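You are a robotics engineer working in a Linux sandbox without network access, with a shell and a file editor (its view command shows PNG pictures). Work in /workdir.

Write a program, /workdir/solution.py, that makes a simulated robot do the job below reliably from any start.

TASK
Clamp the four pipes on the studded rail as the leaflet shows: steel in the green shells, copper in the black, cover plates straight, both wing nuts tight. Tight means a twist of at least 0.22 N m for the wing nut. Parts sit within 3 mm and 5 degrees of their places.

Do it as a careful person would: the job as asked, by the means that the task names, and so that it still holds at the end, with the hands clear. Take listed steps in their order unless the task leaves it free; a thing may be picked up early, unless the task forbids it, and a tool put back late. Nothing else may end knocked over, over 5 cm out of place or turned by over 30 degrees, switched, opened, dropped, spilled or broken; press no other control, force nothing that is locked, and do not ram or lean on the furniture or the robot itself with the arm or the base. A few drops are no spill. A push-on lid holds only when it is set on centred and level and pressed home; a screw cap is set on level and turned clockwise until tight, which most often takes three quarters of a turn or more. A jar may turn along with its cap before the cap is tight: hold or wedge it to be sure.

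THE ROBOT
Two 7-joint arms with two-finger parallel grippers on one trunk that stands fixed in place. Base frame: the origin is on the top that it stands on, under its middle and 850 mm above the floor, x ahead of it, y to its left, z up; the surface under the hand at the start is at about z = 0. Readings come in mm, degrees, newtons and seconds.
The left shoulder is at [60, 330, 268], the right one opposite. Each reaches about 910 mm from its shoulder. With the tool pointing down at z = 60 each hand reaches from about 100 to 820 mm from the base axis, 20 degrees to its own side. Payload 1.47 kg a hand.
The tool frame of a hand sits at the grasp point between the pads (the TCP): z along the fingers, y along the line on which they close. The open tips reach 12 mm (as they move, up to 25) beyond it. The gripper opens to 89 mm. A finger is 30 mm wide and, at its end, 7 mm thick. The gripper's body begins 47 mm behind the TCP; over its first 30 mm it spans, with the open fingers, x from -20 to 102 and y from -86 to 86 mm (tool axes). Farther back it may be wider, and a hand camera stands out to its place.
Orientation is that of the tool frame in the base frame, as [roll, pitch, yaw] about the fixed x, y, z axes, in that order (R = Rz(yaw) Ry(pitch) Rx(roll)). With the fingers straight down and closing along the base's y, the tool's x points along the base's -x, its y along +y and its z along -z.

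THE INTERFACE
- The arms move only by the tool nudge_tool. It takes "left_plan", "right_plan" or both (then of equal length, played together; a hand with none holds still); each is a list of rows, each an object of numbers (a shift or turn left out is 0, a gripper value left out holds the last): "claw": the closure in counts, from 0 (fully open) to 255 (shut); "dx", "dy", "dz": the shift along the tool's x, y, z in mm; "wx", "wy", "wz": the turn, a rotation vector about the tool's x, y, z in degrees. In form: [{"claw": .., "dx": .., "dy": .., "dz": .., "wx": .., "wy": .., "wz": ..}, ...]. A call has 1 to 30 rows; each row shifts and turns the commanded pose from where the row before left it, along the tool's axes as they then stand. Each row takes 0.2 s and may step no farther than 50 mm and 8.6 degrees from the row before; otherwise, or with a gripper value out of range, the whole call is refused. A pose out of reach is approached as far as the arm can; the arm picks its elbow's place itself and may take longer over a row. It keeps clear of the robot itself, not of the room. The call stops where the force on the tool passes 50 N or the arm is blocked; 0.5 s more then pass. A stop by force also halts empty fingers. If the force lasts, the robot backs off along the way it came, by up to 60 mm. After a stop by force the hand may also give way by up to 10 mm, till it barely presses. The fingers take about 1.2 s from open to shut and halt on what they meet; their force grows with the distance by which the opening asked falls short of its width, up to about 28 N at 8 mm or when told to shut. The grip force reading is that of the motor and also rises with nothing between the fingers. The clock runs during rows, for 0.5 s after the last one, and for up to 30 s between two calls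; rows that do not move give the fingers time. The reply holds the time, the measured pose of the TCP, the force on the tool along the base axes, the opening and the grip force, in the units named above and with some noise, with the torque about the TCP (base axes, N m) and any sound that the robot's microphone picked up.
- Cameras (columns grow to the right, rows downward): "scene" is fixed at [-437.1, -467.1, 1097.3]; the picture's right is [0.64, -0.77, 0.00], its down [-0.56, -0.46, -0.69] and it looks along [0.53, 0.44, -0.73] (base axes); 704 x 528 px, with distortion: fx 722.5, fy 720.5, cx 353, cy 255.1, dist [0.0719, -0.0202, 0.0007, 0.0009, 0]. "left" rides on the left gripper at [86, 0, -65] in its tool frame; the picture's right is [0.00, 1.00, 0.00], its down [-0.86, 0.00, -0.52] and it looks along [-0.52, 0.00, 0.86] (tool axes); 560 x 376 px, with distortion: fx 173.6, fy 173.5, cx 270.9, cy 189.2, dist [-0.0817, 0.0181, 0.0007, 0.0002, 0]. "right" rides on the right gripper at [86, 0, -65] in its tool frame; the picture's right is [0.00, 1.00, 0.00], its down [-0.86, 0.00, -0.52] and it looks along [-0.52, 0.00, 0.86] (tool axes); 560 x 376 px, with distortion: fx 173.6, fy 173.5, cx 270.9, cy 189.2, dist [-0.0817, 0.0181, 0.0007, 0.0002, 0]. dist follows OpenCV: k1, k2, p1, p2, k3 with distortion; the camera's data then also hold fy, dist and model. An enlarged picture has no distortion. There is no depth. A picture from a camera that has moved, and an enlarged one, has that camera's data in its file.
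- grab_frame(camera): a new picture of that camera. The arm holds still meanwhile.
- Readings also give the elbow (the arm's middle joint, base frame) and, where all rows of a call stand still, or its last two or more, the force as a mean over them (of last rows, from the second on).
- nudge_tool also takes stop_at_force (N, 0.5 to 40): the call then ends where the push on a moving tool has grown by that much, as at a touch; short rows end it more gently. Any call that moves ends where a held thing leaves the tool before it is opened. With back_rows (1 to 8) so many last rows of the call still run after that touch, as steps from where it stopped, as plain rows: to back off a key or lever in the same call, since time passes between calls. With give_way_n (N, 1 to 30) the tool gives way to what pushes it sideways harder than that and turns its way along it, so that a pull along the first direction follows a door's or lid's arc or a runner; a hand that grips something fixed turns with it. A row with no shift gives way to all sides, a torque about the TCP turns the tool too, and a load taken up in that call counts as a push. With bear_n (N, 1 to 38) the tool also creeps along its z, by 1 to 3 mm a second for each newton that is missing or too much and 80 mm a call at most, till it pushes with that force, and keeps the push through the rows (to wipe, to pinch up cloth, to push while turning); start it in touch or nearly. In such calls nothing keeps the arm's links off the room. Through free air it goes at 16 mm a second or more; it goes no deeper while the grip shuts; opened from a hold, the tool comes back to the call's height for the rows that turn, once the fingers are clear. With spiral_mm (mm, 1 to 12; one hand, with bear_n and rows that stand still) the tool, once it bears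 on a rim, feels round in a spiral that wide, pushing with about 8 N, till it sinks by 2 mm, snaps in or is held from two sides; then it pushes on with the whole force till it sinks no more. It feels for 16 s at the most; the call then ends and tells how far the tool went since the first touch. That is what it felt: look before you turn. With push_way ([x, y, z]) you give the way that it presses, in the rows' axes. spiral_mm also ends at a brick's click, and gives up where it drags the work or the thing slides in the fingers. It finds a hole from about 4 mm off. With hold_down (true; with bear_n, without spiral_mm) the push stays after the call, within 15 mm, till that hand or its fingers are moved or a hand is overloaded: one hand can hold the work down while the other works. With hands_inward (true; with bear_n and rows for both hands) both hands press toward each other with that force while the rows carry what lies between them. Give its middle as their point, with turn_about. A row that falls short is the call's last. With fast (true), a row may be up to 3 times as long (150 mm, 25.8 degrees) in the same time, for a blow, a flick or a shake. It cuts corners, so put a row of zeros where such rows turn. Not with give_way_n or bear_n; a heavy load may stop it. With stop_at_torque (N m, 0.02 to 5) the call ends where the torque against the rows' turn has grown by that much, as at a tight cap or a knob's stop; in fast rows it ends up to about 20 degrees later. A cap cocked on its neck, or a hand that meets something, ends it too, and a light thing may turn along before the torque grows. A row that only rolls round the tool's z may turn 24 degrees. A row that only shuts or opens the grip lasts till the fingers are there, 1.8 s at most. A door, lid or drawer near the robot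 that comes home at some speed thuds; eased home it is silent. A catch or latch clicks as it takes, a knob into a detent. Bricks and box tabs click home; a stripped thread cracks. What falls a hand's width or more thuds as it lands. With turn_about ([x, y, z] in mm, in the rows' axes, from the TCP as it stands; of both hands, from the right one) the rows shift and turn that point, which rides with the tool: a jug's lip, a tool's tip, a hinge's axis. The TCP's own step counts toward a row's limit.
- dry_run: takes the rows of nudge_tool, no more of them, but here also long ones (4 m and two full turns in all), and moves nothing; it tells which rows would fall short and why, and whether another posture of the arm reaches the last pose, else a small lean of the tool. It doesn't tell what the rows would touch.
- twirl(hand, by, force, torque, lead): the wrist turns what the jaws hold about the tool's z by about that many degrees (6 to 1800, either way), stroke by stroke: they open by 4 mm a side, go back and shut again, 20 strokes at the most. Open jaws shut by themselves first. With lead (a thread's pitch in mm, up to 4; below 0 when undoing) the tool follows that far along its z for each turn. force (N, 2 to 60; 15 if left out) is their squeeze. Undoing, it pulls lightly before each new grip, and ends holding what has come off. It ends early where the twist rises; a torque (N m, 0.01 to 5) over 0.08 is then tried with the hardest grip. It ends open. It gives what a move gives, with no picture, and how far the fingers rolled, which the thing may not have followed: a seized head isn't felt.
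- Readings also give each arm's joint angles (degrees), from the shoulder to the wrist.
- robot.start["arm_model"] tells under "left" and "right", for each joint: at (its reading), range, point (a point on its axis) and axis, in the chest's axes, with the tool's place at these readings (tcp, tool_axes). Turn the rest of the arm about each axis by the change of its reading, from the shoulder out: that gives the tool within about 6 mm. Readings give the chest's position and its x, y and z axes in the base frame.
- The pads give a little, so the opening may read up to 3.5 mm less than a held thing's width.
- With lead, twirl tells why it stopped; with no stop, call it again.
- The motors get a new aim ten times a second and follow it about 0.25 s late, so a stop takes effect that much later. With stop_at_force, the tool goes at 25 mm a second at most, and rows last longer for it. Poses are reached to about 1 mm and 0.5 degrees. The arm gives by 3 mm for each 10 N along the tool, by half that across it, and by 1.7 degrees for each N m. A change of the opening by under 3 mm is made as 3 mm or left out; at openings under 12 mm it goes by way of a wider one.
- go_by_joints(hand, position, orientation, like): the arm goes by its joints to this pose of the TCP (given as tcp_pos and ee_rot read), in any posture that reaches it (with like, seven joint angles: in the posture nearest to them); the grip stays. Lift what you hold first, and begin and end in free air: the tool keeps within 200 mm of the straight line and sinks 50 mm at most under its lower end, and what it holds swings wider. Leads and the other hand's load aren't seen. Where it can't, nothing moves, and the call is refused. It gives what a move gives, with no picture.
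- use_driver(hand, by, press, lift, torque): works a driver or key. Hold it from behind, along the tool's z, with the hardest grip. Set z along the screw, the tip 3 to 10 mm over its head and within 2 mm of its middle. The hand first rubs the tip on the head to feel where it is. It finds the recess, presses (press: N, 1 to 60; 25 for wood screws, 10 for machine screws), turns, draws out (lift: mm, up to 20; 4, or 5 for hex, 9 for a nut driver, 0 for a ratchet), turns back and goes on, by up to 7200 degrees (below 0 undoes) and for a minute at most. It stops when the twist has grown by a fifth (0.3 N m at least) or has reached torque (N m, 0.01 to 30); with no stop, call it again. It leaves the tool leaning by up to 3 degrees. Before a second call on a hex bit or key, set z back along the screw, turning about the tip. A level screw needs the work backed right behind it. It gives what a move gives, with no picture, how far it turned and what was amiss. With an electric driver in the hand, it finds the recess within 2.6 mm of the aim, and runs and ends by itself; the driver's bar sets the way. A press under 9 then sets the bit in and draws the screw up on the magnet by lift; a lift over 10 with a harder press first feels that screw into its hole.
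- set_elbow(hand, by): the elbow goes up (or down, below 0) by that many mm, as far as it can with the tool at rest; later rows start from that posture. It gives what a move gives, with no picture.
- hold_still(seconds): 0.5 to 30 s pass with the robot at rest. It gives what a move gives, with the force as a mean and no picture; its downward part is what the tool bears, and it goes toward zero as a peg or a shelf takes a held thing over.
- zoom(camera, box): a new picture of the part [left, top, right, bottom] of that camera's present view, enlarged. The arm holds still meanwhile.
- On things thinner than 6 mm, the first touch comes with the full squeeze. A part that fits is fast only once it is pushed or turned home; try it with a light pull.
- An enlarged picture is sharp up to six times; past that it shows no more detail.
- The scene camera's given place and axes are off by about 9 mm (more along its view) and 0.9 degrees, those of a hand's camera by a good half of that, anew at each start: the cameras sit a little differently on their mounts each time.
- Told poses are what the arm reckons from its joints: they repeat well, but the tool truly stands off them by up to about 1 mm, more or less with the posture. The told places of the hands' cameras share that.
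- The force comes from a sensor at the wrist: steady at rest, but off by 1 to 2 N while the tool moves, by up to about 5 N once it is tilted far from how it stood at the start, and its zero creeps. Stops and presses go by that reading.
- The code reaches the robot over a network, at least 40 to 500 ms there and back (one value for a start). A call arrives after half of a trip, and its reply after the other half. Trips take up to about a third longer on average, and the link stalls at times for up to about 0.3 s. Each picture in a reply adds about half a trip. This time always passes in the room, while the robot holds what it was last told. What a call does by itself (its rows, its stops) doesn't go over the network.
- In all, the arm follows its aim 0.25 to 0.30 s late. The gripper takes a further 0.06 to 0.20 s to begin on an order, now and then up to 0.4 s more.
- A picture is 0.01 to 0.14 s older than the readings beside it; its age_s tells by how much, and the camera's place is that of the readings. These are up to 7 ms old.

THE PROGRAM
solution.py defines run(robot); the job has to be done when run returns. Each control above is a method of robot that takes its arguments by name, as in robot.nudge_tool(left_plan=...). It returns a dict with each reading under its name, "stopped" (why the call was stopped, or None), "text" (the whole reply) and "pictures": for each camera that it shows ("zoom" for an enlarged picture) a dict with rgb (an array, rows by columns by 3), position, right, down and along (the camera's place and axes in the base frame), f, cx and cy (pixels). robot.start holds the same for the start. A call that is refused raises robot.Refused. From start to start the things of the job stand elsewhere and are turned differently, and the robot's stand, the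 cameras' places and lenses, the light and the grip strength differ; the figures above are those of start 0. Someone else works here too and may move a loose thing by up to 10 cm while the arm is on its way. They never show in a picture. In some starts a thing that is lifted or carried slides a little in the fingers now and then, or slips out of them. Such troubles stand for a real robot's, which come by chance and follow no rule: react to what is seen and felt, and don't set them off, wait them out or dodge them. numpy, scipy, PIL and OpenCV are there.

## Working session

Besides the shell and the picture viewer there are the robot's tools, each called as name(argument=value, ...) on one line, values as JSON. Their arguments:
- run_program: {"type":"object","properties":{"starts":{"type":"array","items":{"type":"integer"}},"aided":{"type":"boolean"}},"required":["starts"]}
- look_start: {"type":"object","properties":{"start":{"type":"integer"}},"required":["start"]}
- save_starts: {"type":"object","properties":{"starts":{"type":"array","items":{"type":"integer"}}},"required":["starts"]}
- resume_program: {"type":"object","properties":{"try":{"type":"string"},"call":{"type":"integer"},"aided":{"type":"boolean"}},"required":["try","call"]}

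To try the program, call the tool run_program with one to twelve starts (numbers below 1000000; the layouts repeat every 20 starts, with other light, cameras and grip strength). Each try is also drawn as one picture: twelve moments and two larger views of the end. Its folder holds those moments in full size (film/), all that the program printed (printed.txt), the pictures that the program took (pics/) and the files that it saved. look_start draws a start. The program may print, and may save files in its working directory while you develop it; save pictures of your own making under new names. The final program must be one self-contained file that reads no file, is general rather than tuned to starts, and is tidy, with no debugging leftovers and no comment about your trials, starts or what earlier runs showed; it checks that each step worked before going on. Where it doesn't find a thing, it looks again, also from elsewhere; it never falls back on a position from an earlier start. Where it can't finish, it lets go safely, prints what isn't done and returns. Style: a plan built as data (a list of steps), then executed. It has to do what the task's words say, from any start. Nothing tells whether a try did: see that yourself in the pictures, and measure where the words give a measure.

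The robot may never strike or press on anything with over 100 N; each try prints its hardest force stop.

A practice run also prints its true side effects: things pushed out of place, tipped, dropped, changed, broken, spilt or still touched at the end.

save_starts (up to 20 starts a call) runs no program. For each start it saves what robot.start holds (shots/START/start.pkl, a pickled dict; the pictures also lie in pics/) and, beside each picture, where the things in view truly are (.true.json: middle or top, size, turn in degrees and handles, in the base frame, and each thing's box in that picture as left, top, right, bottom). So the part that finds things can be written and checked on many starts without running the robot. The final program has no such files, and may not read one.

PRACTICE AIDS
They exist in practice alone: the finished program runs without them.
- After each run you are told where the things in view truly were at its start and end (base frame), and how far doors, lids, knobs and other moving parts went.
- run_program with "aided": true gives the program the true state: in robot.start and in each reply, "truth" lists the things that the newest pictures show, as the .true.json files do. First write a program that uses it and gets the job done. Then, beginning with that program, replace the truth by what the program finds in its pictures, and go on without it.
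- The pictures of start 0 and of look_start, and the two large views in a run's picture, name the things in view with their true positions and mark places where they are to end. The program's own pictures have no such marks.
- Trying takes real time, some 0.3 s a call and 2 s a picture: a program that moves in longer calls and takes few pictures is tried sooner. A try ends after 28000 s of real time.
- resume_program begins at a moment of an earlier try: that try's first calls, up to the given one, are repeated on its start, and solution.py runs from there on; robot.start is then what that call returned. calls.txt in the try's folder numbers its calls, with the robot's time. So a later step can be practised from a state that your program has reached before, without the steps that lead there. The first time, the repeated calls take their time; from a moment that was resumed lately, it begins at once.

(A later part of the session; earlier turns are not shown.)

```bash
cd /workdir; cat src/f_choose.py
```

```text
# ---------------------------------------------------------------- choosing a grip

EASY_REACH = (380, -150)        # round here an arm can come at a part from any side


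@dataclass
class Carry:
    """One way to take a part and put it somewhere."""
    hand: Hand
    grip: Grip
    opening: float
    goal: np.ndarray
    final: bool
    taking: np.ndarray      # the arm's postures at both ends
    setting: np.ndarray


def finger_room(solids, tools, gaps, backs=(0,)):
    """How far the gripper stays from the solids at each tool pose, at these openings and distances back."""
    return room_for(solids, tools, np.vstack([gripper_balls(gap) - (0, 0, back, 0) for gap in gaps for back in backs]))


def room_for(solids, tools, balls):
    centres = apply(tools, balls[:, :3])
    middle = centres.mean((0, 1))
    reach = np.linalg.norm(centres - middle, axis=2).max() + 50
    near = [solid for solid in solids if distance_to_boxes(middle[None], [solid])[0] < reach]
    return (distance_to_boxes(centres, near) - balls[:, 3]).min(1)


def openings(width):
    return min(width + 16, WIDE_OPEN), min(width + 8, WIDE_OPEN)


def failures(part, grip):
    """How often a grip like this one has failed on the part."""
    return sum(other.width == grip.width and apart(other.pose, grip.pose)[1] < 20 for other in part.shunned)


def usable_grips(cell, part, grips=None):
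    """The grips that leave room round the fingers where the part lies, as (cost, grip, opening)."""
    solids, found = cell.solids(part), []
    grips = [grip for grip in grips or part.kind.grips if (part.pose @ grip.pose)[2, 2] < -0.45 and failures(part, grip) < 2
             and (grip.up is None or angle(grip.up, part.pose[2, :3]) < 10)]
    for width in {grip.width for grip in grips}:
        group = [grip for grip in grips if grip.width == width]
        tools = part.pose @ np.array([grip.pose for grip in group])
        shut = finger_room(solids, tools, [width])
        group, tools, shut = [grip for grip, room in zip(group, shut) if room > 0.5], tools[shut > 0.5], shut[shut > 0.5]
        for extra, opening in enumerate(openings(width) if group else ()):
            rooms = np.minimum(shut, finger_room(solids, tools, [opening], (0, 10, 20)))
            found += [(grip.cost + 0.3 * extra + 1.5 / (room + 0.5) + 1 + tool[2, 2] + 1.5 * failures(part, grip), grip, opening)
                      for grip, tool, room in zip(group, tools, rooms) if room > 0.5]
    return sorted(found, key=lambda entry: entry[0])


def way_in(tool):
    """The poses through which the tool takes a part."""
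    return [tool @ shift(z=-HOVER), tool @ shift(z=-HOVER / 2), tool, shift(z=LIFT) @ tool]


def headroom(kind, pose):
    """The height above a pose from which a part is let down, or to which it is lifted."""
    return max(STUD_TIP + 12 - (pose[2, 3] - kind.shape.half[2]), LIFT) if pose[2, 3] > SEAT else LIFT


def way_down(kind, goal, grip_pose):
    """The poses through which the tool sets a part down and leaves it; on its stud a nut is also turned."""
    tool, drop = goal @ grip_pose, headroom(kind, goal)
    turning = [tool @ turn(z=yaw) for yaw in (45, 90, 135, 185)] if kind is NUT and goal[2, 3] > SEAT else []
    return [shift(z=drop) @ tool, shift(z=drop / 2) @ tool, shift(z=1.5 + kind.overreach) @ tool, tool @ shift(z=-30), *turning]


def easiest_pair(taking, setting):
    """The effort of a carry and its postures at both ends; a short way counts most, since the load may slip on it."""
    pairs = [(a + b + np.linalg.norm((first - last) * JOINT_WEIGHTS), first, last) for a, first in taking for b, last in setting]
    return min(pairs, key=lambda pair: pair[0])


def choose_carry(cell, part, usable, goals, final):
    """The best of the usable grips that also serves at one of the goals, or None."""
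    solids, goals = cell.solids(part), np.array(goals)
    best, least, tried, trials = None, np.inf, set(), 0
    for cost, grip, opening in usable:
        if cost > least or trials > 60:
            break
        tools = goals @ grip.pose
        lean = 1 + tools[:, 2, 2]
        rooms = np.zeros(len(goals))
        steep = lean < (0.15 if final else 0.6)
        if steep.any():
            raised = shift(z=0.8 + part.kind.overreach) @ tools[steep]
            rooms[steep] = finger_room(solids, raised, [grip.width, openings(grip.width)[1]])
        costs = cost + 1.5 / (np.maximum(rooms, 0) + 1) + (15 if final else 1) * lean
        for hand in cell.hands:
            heading = hand.side, *np.round(grip.pose[:3, 1:3].ravel(), 1)
            choices = [i for i in np.argsort(costs) if rooms[i] > 0.5 and costs[i] < least and (heading, i) not in tried]
            if not choices or heading in tried:
                continue
            trials += 1
            taking = hand.postures(way_in(part.pose @ grip.pose), gripper_balls(opening))
            if not taking:
                tried.add(heading)
            for i in choices[:8] if taking else ():
                tried.add((heading, i))
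                setting = hand.postures(way_down(part.kind, goals[i], grip.pose), gripper_balls(grip.width), without=part)
                if not setting:
                    continue
                effort, first, last = easiest_pair(taking, setting)
                total = costs[i] + max(effort - 290, 0) / 200 + 0.3 * (hand.side == 'left')
                if total < least:
                    best, least = Carry(hand, grip, opening, goals[i], final, first, last), total
    return best


def room_round(cell, part, points):
    """How much room the gripper would have round a part at each of these points, which lie on one level."""
    others = [(pose, half) for pose, half in cell.solids(part) if pose[2, 3] + half[2] > points[0, 2] + 1]
    return np.minimum(distance_to_boxes(points + 6 * UP, others), distance_to_boxes(points + 70 * UP, others) - 40)


def handiness(cell, part, points):
    return np.minimum(room_round(cell, part, points), 75) - 0.12 * np.linalg.norm(points[:, :2] - EASY_REACH, axis=1)


def free_spots(cell, part, count=3):
    """Places on the board with room all round, where a part can be put down to be taken anew."""
    grid = apply(cell.board, list(itertools.product(range(-60, 250, 15), range(-385, 385, 15), [BOARD_TOP])))
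    merit = np.where(room_round(cell, part, grid) > part.kind.shape.half[0] + 8, handiness(cell, part, grid), -np.inf)
    spots = []
    while len(spots) < count and np.isfinite(merit.max()):
        spots.append(grid[np.argmax(merit)])
        merit[np.linalg.norm(grid - spots[-1], axis=1) < 70] = -np.inf
    return spots


def overturn(pose, goals):
    """By how much a part has to be tipped to stand as at one of its goals."""
    return min(angle(pose[2, :3], goal[2, :3]) for goal in goals)


def plan_carry(cell, part, goals):
    """A carry to one of the goals, or else to a stop on the way."""
    usable = [entry for entry in usable_grips(cell, part) if entry[1].final]
    return choose_carry(cell, part, usable, goals, True) or plan_stop(cell, part, goals)


def plan_stop(cell, part, goals):
    """A carry to a free spot where a part lies better for reaching one of its goals, or None."""
    kind, usable = part.kind, usable_grips(cell, part)
    rests = [rest @ twin for rest in kind.rests for twin in kind.twins[:2] if abs(rest[2, 0]) < 0.01]
    upright, on_side, flipped = ([rest for rest in rests if abs(overturn(rest, goals) - tipped) < 1] for tipped in (0, 90, 180))
    rocking = [turn(x=tilt) @ upright[0] for tilt in (26, -26)]       # it falls upright from these
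    stages = [(upright[:1], usable), (rocking, usable), (on_side, usable), (flipped[:1], usable)]
    if kind is NUT and overturn(part.pose, goals) > 45:
        stages = [(rocking, [entry for entry in usable if entry[1].up is not None and entry[1].cost < 1]), (on_side, usable)]
    spots = free_spots(cell, part)
    for rests, grips in stages:
        stops = [laid(kind, shift(*spot) @ turn(z=yaw) @ rest, BOARD_TOP) for spot in spots for rest in rests for yaw in range(0, 360, 45)]
        if stops and (carry := choose_carry(cell, part, grips, stops, False)):
            return carry
    return None


# ---------------------------------------------------------------- getting a part out of a tight place

TUG_LIFT = 8.0      # how far a pipe's end is raised while it is drawn along


class Tug(Carry):
    """One way to draw a pipe out by its end."""


@dataclass
class Poker:
    """What a part is pushed with: the shut fingers, or a pipe that a hand has taken."""
    hands: list
    balls: np.ndarray
    end: np.ndarray         # its end in the tool's frame, with z pointing away from the hand
    half: np.ndarray        # half the sizes of that end
    hover: float
    pipe: Part = None
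    fetch: Carry = None


@dataclass
class Rake:
    """One way to push a part over the bench."""
    poker: Poker
    hand: Hand
    start: np.ndarray       # the tool's pose behind the part
    way: np.ndarray
    posture: np.ndarray = None

    def pose(self, share=0.0, back=0.0):
        """The tool's pose after a share of the way, drawn back by a distance."""
        return shift(*share * self.way) @ self.start @ shift(*-back * self.poker.end[:3, 2])

    def poses(self):
        hover = self.poker.hover
        return [self.pose(*stage) for stage in ((0, hover), (0, hover / 2), (0, 0), (0.33, 0), (0.67, 0), (1, 0), (1, hover / 2))]


def pokers(cell, part):
    """The fingers first, and then pipes for the places that are too narrow for them."""
    yield Poker(cell.hands, gripper_balls(0), shift(z=finger_reach(0)), np.array([16, 6.7]), HOVER)
    pipes = [other for other in cell.parts if other is not part and other.kind.is_pipe and other.pose[2, 3] < SEAT]
    for pipe, side in itertools.product(sorted(pipes, key=lambda pipe: (pipe.kind is STEEL, pipe.pose[1, 3]))[:1], (1, -1)):
        usable = [entry for entry in usable_grips(cell, pipe) if side * inverse(entry[1].pose)[0, 3] > 25]
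        if fetch := choose_carry(cell, pipe, usable, [pipe.pose], False):
            held, outward = inverse(fetch.grip.pose), -np.sign(fetch.grip.pose[0, 3])
            balls = np.vstack([gripper_balls(fetch.grip.width), np.c_[apply(held, pipe.kind.balls[:, :3]), pipe.kind.balls[:, 3]]])
            end = held @ shift(outward * pipe.kind.shape.half[0]) @ turn(y=90 * outward)
            yield Poker([fetch.hand], balls, end, pipe.kind.shape.half[1:], 2 * HOVER, pipe, fetch)


def slides_freely(part, way, solids, leeway):
    """Whether a shift takes a part no nearer to the solids than it is, or keeps clear of them."""
    outline = apply(part.pose, part.kind.shape.points[::7])
    distances = distance_to_boxes(outline + np.linspace(0, way, 15)[:, None], solids)
    return distances.min() > min(distances[0].min(), 3) - leeway


def handy_ways(cell, part):
    """The shifts that slide a part to a handier place, the best first."""
    start = np.r_[part.pose[:2, 3], cell.ground(part.pose[:3, 3])]
    ways = np.array([(*way, 0) for length in (30, 60, 120) for way in arc(0, 0, length)]) @ cell.board[:3, :3].T
    gains = handiness(cell, part, start + ways) - handiness(cell, part, start[None]) - 0.05 * np.linalg.norm(ways, axis=1)
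    others = [(pose, half) for pose, half in cell.solids(part) if pose[2, 3] + half[2] > start[2] + 1]
    for gain, way in sorted(zip(gains, ways), key=lambda pair: -pair[0]):
        stays_level = (cell.ground(start + way + [(*edge, 0) for edge in arc(0, 0, 15)]) <= start[2]).all()
        if gain > 0 and stays_level and slides_freely(part, way, others, 0.5):
            yield way


def could_be_taken(cell, part, way):
    """Whether a part could be taken after a shift."""
    pose, part.pose = part.pose, shift(*way) @ part.pose
    carry = choose_carry(cell, part, usable_grips(cell, part), [part.pose], False)
    part.pose = pose
    return carry is not None


def lengthwise_ways(cell, pipe):
    """The shifts along its axis that bring a pipe's middle out from between its neighbours, the shortest first."""
    for length, side in itertools.product(range(30, 151, 15), (1, -1)):
        axis = side * unit(pipe.pose[:3, 0] * (1, 1, 0))
        if slides_freely(pipe, length * axis, cell.screens(pipe), 5) and could_be_taken(cell, pipe, (length - 12) * axis):
            yield length * axis


def free_ways(cell, part):
    """The shifts that are worth trying on a part; a pipe on the rack goes only lengthwise."""
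    ways = list(itertools.islice(lengthwise_ways(cell, part), 6)) if part.kind.is_pipe else []
    if not part.kind.is_pipe or cell.ground(apply(part.pose, part.kind.shape.points)).max() <= BOARD_TOP:
        ways += itertools.islice(handy_ways(cell, part), 30)
    failed = [way for point, way in cell.pushes if np.linalg.norm(point - part.pose[:3, 3]) < 8]
    return [way for way in ways if sum(angle(way, other) < 35 for other in failed) < 2]


def plan_tug(cell, pipe, ways):
    """A pull at its leading end that takes a pipe one of these ways, or None."""
    usable, solids = usable_grips(cell, pipe, pipe.kind.end_grips), cell.solids(pipe)
    for way in [way for way in ways if abs(unit(way) @ pipe.pose[:3, 0]) > 0.85]:
        stages = np.array([shift(*share * way + TUG_LIFT * UP) @ pipe.pose for share in np.linspace(0, 1, 9)])
        leading = [(cost, grip, opening) for cost, grip, opening in usable if pipe.pose[:3, :3] @ grip.pose[:3, 3] @ way > 0
                   and finger_room(solids, stages @ grip.pose, [grip.width]).min() > 0]
        if carry := choose_carry(cell, pipe, leading, stages[-1:], False):
            return Tug(**vars(carry))
    return None


def poses_behind(cell, part, poker, way, stances):
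    """For each stance (yaw, two leans, and a place by the part), the tool's pose with the poker's end let down
    until it all but touches the part or the bench, the room that a push from there has, and its merit."""
    shape, ahead = part.kind.shape, unit(way)
    aside, points = np.cross(UP, ahead), apply(part.pose, np.vstack([shape.points[::3], shape.filling]))
    ends = np.tile(shift(*part.pose[:3, 3]), (len(stances), 1, 1))
    ends[:, :3, :3] = (Rotation.from_rotvec(stances[:, :1] * UP, degrees=True).as_matrix() @ DOWN[:3, :3]
                       @ Rotation.from_rotvec(stances[:, 1:4] * (1, 1, 0), degrees=True).as_matrix())
    ends[:, :3, 3] += stances[:, 3:] @ (-ahead, aside)
    local = (points - ends[:, None, :3, 3]) @ ends[:, :3, :3]
    under = (np.abs(local[..., :2]) < poker.half + 1.5).all(2)
    floor = part.pose[2, 3] + 2 if part.kind.is_pipe else cell.ground(part.pose[:3, 3])      # a pipe is met above the rack's lips
    height = part.pose[2, 3] - floor - np.abs(ends[:, 2, :2]) @ poker.half
    depths = np.minimum(np.where(under, local[..., 2], 99).min(1) - 1.5, (2 - height) / ends[:, 2, 2])
    ends[:, :3, 3] += depths[:, None] * ends[:, :3, 2]
    local -= 8 * (ahead @ ends[:, :3, :3])[:, None]
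    bites = np.minimum((poker.half - np.abs(local[..., :2])).min(2), depths[:, None] - local[..., 2])
    off_centre = np.abs((bites > 0) @ ((points - part.pose[:3, 3]) @ aside)) / ((bites > 0).sum(1) + 1e-6)
    rake, solids = Rake(poker, None, ends @ inverse(poker.end), way), cell.solids(part)
    shaft = poker.balls[apply(inverse(poker.end), poker.balls[:, :3])[:, 2] < -12]
    rooms = np.min([bites.max(1) - 1.5, *[room_for(part.solids(), rake.pose(back=back), shaft) for back in (0, 15, 35)],
                    *[room_for(solids, pose, poker.balls) for pose in [rake.pose(back=15), *rake.poses()]]], 0)
    flatness, ample = np.abs(ends[:, :3, 1] @ ahead), 6 if part.kind.is_pipe else 1.9
    return rake.start, rooms, 3 * np.minimum(rooms, ample) + bites.max(1) / 2 + flatness - 2 * ends[:, 2, 2] - off_centre / 4


def best_poses_behind(cell, part, poker, way):
    """The poses from which a push has room, the best first, found by trying stances at random and improving the best."""
    size = part.kind.shape.half[0]
    width = min(np.abs(part.kind.shape.corners @ part.pose[:3, :3].T @ np.cross(UP, unit(way))).max() + 16, size)
    stances, found = cell.random.uniform((-180, -55, -55, -size, -width), (180, 55, 55, size + 30, width), (800, 5)), []
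    for need in (-25, -12, -6, -3, -1.5, 1):
        tools, rooms, merits = poses_behind(cell, part, poker, way, stances)
        found += zip(merits[rooms > 1], tools[rooms > 1])
        if rooms.max() < need:
            break
        stances = np.repeat(stances[np.argsort(-merits)[:30]], 10, 0)
        stances += cell.random.normal(0, (6, 4, 4, 2, 3), stances.shape)
    chosen = []
    for _, tool in sorted(found, key=lambda entry: -entry[0]):
        if len(chosen) < 10 and all(apart(tool, other)[1] > 15 for other in chosen):
            chosen.append(tool)
    return chosen


def plan_rake(cell, part):
    """A pull or push that leaves a part where it is easier to take, or None."""
    ways = free_ways(cell, part)
    if part.kind.is_pipe and (tug := plan_tug(cell, part, ways)):
        return tug
    for poker in pokers(cell, part):
        for way in ways:
            for tool, hand in itertools.product(best_poses_behind(cell, part, poker, way), poker.hands):
                rake = Rake(poker, hand, tool, way)
                if postures := hand.postures(rake.poses(), poker.balls, without=part):
                    rake.posture = postures[0][1]
                    return rake
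    return None
```

```bash
cd /workdir; cat src/c_shapes.py
```

```text
# ---------------------------------------------------------------- shapes

def arc(x, y, radius, first=0, last=360, count=25):
    angles = np.radians(np.linspace(first, last, count))[:count - (last - first == 360)]
    return list(np.c_[x + radius * np.cos(angles), y + radius * np.sin(angles)])


def rectangle(x0, y0, x1, y1):
    return [(x0, y0), (x1, y0), (x1, y1), (x0, y1)]


class Prism:
    """An outline drawn out along its frame's z, from low to high."""
    CELL = 0.25

    def __init__(self, outline, low, high, frame=np.eye(4)):
        outline = np.array(outline, float)
        if cv2.contourArea(outline.astype(np.float32), True) < 0:
            outline = outline[::-1]
        self.low, self.high, self.frame = low, high, frame
        self.rings = [apply(frame, np.c_[outline, np.full(len(outline), z)]) for z in (low, high)]
        self.origin = outline.min(0) - 1
        self.mask = np.zeros(((np.ptp(outline, axis=0) + 2) / self.CELL).astype(int)[::-1], np.uint8)
        cv2.fillPoly(self.mask, [np.round((outline - self.origin) / self.CELL).astype(np.int32)], 1)

    def holds(self, points):
        local = apply(inverse(self.frame), points.reshape(-1, 3))
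        cell = np.clip((local[:, :2] - self.origin) / self.CELL + 0.5, 0, np.array(self.mask.shape[::-1]) - 1).astype(int)
        within = (self.mask[cell[:, 1], cell[:, 0]] > 0) & (local[:, 2] > self.low) & (local[:, 2] < self.high)
        return within.reshape(points.shape[:-1])

    def edges(self):
        """Each edge as its ends, the normals of the two faces that meet there, and whether it is sharp."""
        (lower, upper), axis = self.rings, self.frame[:3, 2]
        sides = unit(np.cross(np.roll(lower, -1, 0) - lower, axis))
        for i, side in enumerate(sides):
            following = (i + 1) % len(sides)
            yield lower[i], lower[following], side, -axis, True
            yield upper[i], upper[following], side, axis, True
            yield lower[i], upper[i], side, sides[i - 1], angle(side, sides[i - 1]) > 50


class Shape:
    """Prisms put together, and further edges on them."""

    def __init__(self, prisms, edges=(), spacing=1.5):
        self.prisms, self.spacing = prisms, spacing
        samples = []
        for a, b, first, second, sharp in [edge for prism in prisms for edge in prism.edges()] + list(edges):
            count = max(1, round(np.linalg.norm(b - a) / spacing))
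            samples += [np.r_[a + (b - a) * (i + 0.5) / count, unit(b - a), first, second, sharp] for i in range(count)]
        samples = np.array(samples, float)
        samples = samples[~self.holds(samples[:, :3] + 0.5 * unit(samples[:, 6:9] + samples[:, 9:12]))]
        self.points, self.ways, self.first, self.second = np.split(samples[:, :12], 4, 1)
        self.sharp = samples[:, 12] > 0
        self.corners = np.vstack([ring for prism in prisms for ring in prism.rings] or [self.points])
        self.half = np.abs(self.corners).max(0)
        scatter = np.random.default_rng(0).uniform(-self.half, self.half, (300, 3))
        self.filling = scatter[self.holds(scatter)]

    def holds(self, points):
        return np.any([np.zeros(points.shape[:-1], bool)] + [prism.holds(points) for prism in self.prisms], 0)


def mark(outline, z, facing, closed=True):
    """The edges of an outline on a level face that looks up (1) or down (-1)."""
    line = np.array([(x, y, z) for x, y in outline + outline[:closed]], float)
    return [(a, b, facing * UP, facing * UP, True) for a, b in zip(line, line[1:])]


def bore(radius, half_depth, middle=0.0):
    """The two mouths of a hole along z."""
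    return [edge for side in (1, -1) for edge in mark(arc(0, 0, radius, count=17), middle + side * half_depth, side)]


UPRIGHT = turn(x=90)    # the frame of an outline in x and z


def shell_shape(length, height, groove_x, groove_radius):
    top = height / 2
    rim = np.degrees(np.arcsin(0.5 / groove_radius))
    grooves = [p for x in (groove_x, -groove_x) for p in arc(x, top + 0.5, groove_radius, -rim, rim - 180, 13)]
    outline = [(-length / 2, top), (-length / 2, -top), (length / 2, -top), (length / 2, top)] + grooves
    return Shape([Prism(outline, -15, 15, UPRIGHT)], bore(5.2, top))


def nut_shape():
    wing = np.array([(7.3, 1.3), (12, 2.6), (19.5, 10.3), (20.4, 12.8), (19.8, 17.5), (18.5, 20), (16, 20.9),
                     (12.2, 20), (11, 18.8), (7.3, 10.5)]) - (0, 10.45)
    return Shape([Prism(arc(0, 0, 8), -10.45, 0.05)] + [Prism(wing * (side, 1), -1.9, 1.9, UPRIGHT) for side in (1, -1)],
                 bore(4.1, 5.25, -5.2), spacing=1.0)


# ---------------------------------------------------------------- parts and the ways to hold them

@dataclass(eq=False)
class Grip:
    pose: np.ndarray        # the tool in the part's frame
    width: float
    cost: float
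    final: bool             # whether the part may be mounted in this grip
    up: np.ndarray = None   # for a grip that suits only one way of lying, the part's upward direction then


def list_grips(shape, axis, width, headings, offsets, depths, final=True, middle=0.0, risk=0.0):
    """The grips that close along one of the shape's axes, without meeting anything wider."""
    closing = np.eye(3)[axis]
    others = np.delete(np.arange(3), axis)
    grid = middle * closing[None]
    for other in others:
        steps = np.arange(-shape.half[other] + 0.25, shape.half[other], 0.5 if shape.half[other] < 25 else 1.0)
        grid = (grid[:, None] + np.outer(steps, np.eye(3)[other])).reshape(-1, 3)
    faces = [grid[shape.holds(grid + side * closing * (width / 2 - 0.3))] for side in (1, -1)]
    wider = grid[shape.holds(grid + closing * (width / 2 + 1)) | shape.holds(grid - closing * (width / 2 + 1))]
    for heading, offset, depth in itertools.product(headings, offsets, depths):
        along = twist([0, 0, 0, *closing * heading])[:3, :3] @ -np.eye(3)[others[1]]
        across = np.cross(closing, along)
        under = [face[np.abs(face @ across - offset) < 15] for face in faces]
        if min(map(len, under)) == 0:
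            continue
        tip = max((face @ along).min() for face in under) + depth
        held = min((face[face @ along < tip] for face in under), key=len)
        if ((np.abs(wider @ across - offset) < 17) & (wider @ along < tip + 1)).any() or tip - (grid @ along).min() > 55:
            continue
        bite = np.minimum(tip - held @ along, 16 - np.abs(held @ across - offset))
        cost = 8 / min(bite.max(), 7.5) + 4 / (np.ptp(held @ across) + 4) + np.linalg.norm(held.mean(0)) / 20 + abs(offset) / 20
        cost += 0.3 * max(9 - bite.max(), 0) * final
        for side in (1, -1):
            pose = shift(*middle * closing + offset * across + (tip - finger_reach(width)) * along)
            pose[:3, :3] = np.transpose([side * across, side * closing, along])
            yield Grip(pose, width, cost + risk + 0.4 * (width > 50) + (width > 75), final)


@dataclass(eq=False)
class Kind:
    name: str
    colour: str
    shape: Shape
    grips: list
    rests: list             # the turns in which it can lie
    twins: list             # the turns that leave it as it was
    count: int = 2
    homes: tuple = ()       # where the board has places for it
    end_grips: tuple = ()   # for a pipe, the grips that will draw it along but not carry it
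    cap_tint: tuple = ()    # for a pipe, the weights of red, green and blue that bring out its caps
    solids: list = None
    overreach: float = 0.0  # how far the fingers may reach below it, so that it is let go that much above its seat
    grain: float = 2.0      # the mesh of the coarse search
    trials: int = 5         # how many of its best matches are fitted closely
    least: float = 0.3      # the least quality of a true fit

    def __post_init__(self):
        half, self.is_pipe = self.shape.half, bool(self.cap_tint)
        self.yaw_step = 180 / np.ceil(0.9 * half[0] / self.grain)
        self.solids = self.solids or [box(-half, half)]
        radius = max(half.min(), 6.0)
        spans = np.maximum(half - radius, 0)
        places = [np.linspace(-span, span, int(np.ceil(1.5 * span / radius)) + 1) for span in spans]
        self.balls = np.array([(*centre, radius * 1.2) for centre in itertools.product(*places)])


ALL_ROUND, HALF_TURN = range(0, 360, 15), [np.eye(4), turn(z=180)]


def shell_kind(colour, *sizes):
    shape = shell_shape(*sizes)
    grips = [grip for axis in range(3) for grip in list_grips(
        shape, axis, 2 * shape.half[axis], ALL_ROUND, (0, 10, -10, 22, -22), (5.2, 6.6, 9, 12, 17))]
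    return Kind(colour + ' shell', colour, shape, grips, [np.eye(4), turn(x=180), turn(x=90), turn(y=90)], HALF_TURN, 4)


def shows_cap(grip):
    """Whether the camera sees a pipe's near end before the fingers go in."""
    eye = grip.pose @ shift(z=-HOVER) @ CAMERA
    return angle(eye[:3, 2], (110 * np.sign(grip.pose[0, 0]), 0, 0) - eye[:3, 3]) < 43


def pipe_kind(metal, diameter, slots, cap_tint):
    radius = diameter / 2
    shape = Shape([Prism(arc(0, 0, radius), -110, 110, turn(y=90))], spacing=2.5)
    grips, end_grips = (list(filter(shows_cap, list_grips(shape, 1, diameter, (0, 15, -15, 30, -30), offsets, (8, 10))))
                        for offsets in ((0, 15, -15, 30, -30), (55, -55, 80, -80, 100, -100)))
    half = np.array([110, radius * 0.95, radius * 0.35])
    return Kind(metal + ' pipe', metal, shape, grips, [np.eye(4)], HALF_TURN, homes=[(55, y, 20 + radius) for y in slots],
                end_grips=end_grips, cap_tint=cap_tint, solids=[box(-half, half, turn(x=roll)) for roll in range(0, 180, 45)], least=0.2)


def plate_kind():
    shape = Shape([Prism(rectangle(-33, -15, 33, 15), -2.5, 2.5)], bore(4.5, 2.5))
    headings = [face + lean for face in (0, 180) for lean in (0, 10, -10, 20, -20)]
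    grips = [grip for axis in (0, 1) for grip in list_grips(shape, axis, 2 * shape.half[axis], headings, (0, 10, -10), (3.7, 4.6, 9))]
    return Kind('cover plate', 'steel', shape, grips, [np.eye(4)], HALF_TURN + [turn(x=180), turn(y=180)],
                homes=[(155, -265, 23), (155, -330, 23)], overreach=5, least=0.4)


def wing_end_grips(shape):
    """Grips on the ends of a lying nut's wings, so deep that they also catch a wing that has sunk to the ground."""
    leans = (0, 23, 0.0), (0, 15, 0.2), (0, 7, 0.4), (15, 6, 4.0), (30, 2, 4.0), (45, 0, 4.0), (60, -2, 4.3)
    for tilt, twin, side, camera, (lean, beyond, cost) in itertools.product((90, 120), HALF_TURN, (0, 180), (90, -90), leans):
        nut = turn(x=tilt) @ twin
        ground = shift(0, apply(nut, (0, 0, 4))[1], apply(nut, shape.corners)[:, 2].min() + 0.7)
        corner = turn(z=side) @ shift(y=beyond) @ turn(x=-lean) @ shift(0, -15.5, finger_reach(40.8))
        yield Grip(inverse(nut) @ ground @ corner @ turn(z=camera) @ DOWN, 40.8, cost, False, nut[2, :3])


def nut_kind():
    shape = nut_shape()
    grips = [*list_grips(shape, 1, 3.8, (0,), (0,), (9,)), *wing_end_grips(shape),
             *list_grips(shape, 1, 3.8, range(-60, 61, 15), (0, 10, -10), (6, 9), final=False),
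             *list_grips(shape, 0, 40.8, ALL_ROUND, (0, 7, -7, 10, -10, 13, -13), (4.5, 6, 7.5), final=False, risk=3),
             *list_grips(shape, 2, 10.5, ALL_ROUND, (0, 8, -8, 12, -12), (3, 4.6), final=False, middle=-5.2),
             *list_grips(shape, 2, 20.9, ALL_ROUND, (0, 6, -6), (6, 8, 12), final=False, risk=4)]
    rests = [np.eye(4), turn(x=120)] + [turn(y=roll) @ turn(x=90) for roll in (0, 17, -17)]
    return Kind('wing nut', 'brass', shape, grips, rests, HALF_TURN, grain=1.2, trials=8,
                solids=[box((-8, -8, -10.5), (8, 8, 0)), box((-20.4, -2, -7), (20.4, 2, 10.5))])


GREEN, BLACK = shell_kind('green', 82, 18, 24, 12.7), shell_kind('black', 68, 14.5, 20, 9.2)
STEEL, COPPER = pipe_kind('steel', 25, (245, 301), (1.5, 0.5, -2)), pipe_kind('copper', 18, (354, 404), (2, -4, 2))
PLATE, NUT = plate_kind(), nut_kind()


@dataclass(eq=False)
class Part:
    kind: Kind
    pose: np.ndarray
    placed: bool = False
    shunned: list = field(default_factory=list)     # the grips that have failed on it

    def solids(self):
        return moved(self.pose, self.kind.solids)


# ---------------------------------------------------------------- the fixture, seen from the middle of the rail's foot

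STUD_Y, STUD_TIP, BOARD_TOP, SEAT = 62.5, 196.0, 12.0, 116.0
TABLE = box((-1000, -2000, -100), (2000, 2000, 0))
BOARD = box((-105, -425, 0), (285, 417, BOARD_TOP))
BOARD_SHAPE = Shape([Prism(rectangle(-105, -425, 285, 417), 0, BOARD_TOP)], spacing=6)
BLOCKS = [box((130, y - 12, 0), (180, y + 12, 21)) for y in (-265, -330)]
RACK_BARS = [box((x - 9, 224, 0), (x + 9, 422, 20)) for x in (-12, 122)]
SUPPORTS = [BOARD, *BLOCKS, *RACK_BARS]
SPOTS = [(x, y, BOARD_TOP) for x, y in ((190, -340), (-20, -330), (-30, -150), (-110, 20), (72, 0), (55, 325), (-130, 200), (70, -500))]


def rail_shape():
    """The rail's top, with its middle at the height of the seats."""
    studs = [Prism(arc(0, y, 4), 0, STUD_TIP - SEAT) for y in (-STUD_Y, STUD_Y)]
    plates = [Prism(rectangle(-42, y - 20, 42, y + 20), -3, 0) for y in (-STUD_Y, STUD_Y)]
    marks = mark(arc(0, 0, 9.5), -3, 1)
    for side in (1, -1):
        marks += mark([(-7, 40 * side), (-7, 27 * side), (7, 27 * side), (7, 40 * side)], -3, 1, closed=False)
        marks += mark([(-40, 100 * side), (40, 100 * side)], -3, 1, closed=False)
    return Shape(studs + plates, marks)


def finger_shape(gap):
    """The outer edges of the fingers' ends as the hand's camera sees them, in the tool's frame."""
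    x, y, z = np.eye(3)
    edges = [((16, 6.63, -5), (16, 6.63, -28), x, y), ((16, 2.5, -3.35), (16, 6, -3.35), x, z),
             ((10, 0.4, -1.15), (-10, 0.4, -1.15), -y, z), ((-16.15, 0.4, -5), (-16.15, 0.4, -23), -y, -x),
             ((5.1, 13.5, -11), (5.1, 13.5, -28), x, y), ((5.1, 9.5, -9.5), (5.1, 12.5, -9.5), x, z)]
    tip = np.array([0.75, gap / 2, finger_reach(gap)])
    return Shape([], [((tip + a) * side, (tip + b) * side, first * side, second * side, False)
                      for a, b, first, second in edges for side in ((1, 1, 1), (1, -1, 1))], spacing=0.6)


RAIL = rail_shape()
RAIL_SOLIDS = [box((-50, -100, 0), (50, 100, SEAT)), *[box((-4, y - 4, SEAT), (4, y + 4, STUD_TIP)) for y in (-STUD_Y, STUD_Y)],
               *[box((-30, y - 20, SEAT), (30, y + 20, 121)) for y in (-STUD_Y, STUD_Y)]]
FLAT_FIXTURE = [BOARD, *BLOCKS, *moved(shift(z=11), RACK_BARS)]
TALL_FIXTURE = [
    *[box((95, y - 7, 0), (285, y + 7, 66)) for y in (-196, 196)], box((95, -210, 62), (285, 210, 74)),
    box((0, -212, -14), (302, 212, 1), shift(96, 0, 73) @ turn(y=-60)), box((170, -140, 62), (275, 140, 280)),
    box((314, -900, 0), (450, 900, 101)), box((450, -1500, 0), (600, 1500, 1500)),
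    box((-80, -900, 0), (90, -530, 25)), box((-150, -900, 0), (450, -605, 80)), box((-150, -900, 0), (450, -640, 260)),
    box((5, 523, 0), (50, 900, 30)), box((-150, 550, 0), (50, 900, 55)), box((-150, 575, 0), (85, 900, 70)),
    box((85, 640, 0), (450, 900, 260))]
LEAFLET_RIM = box((90, -215, 60), (100, 215, 76))       # edges that show this near to it are not to be trusted
UNSEEN = [box((150, -900, 0), (900, 900, 210)), box((440, -900, 0), (900, 900, 335))]      # kept clear of until the board is found
```

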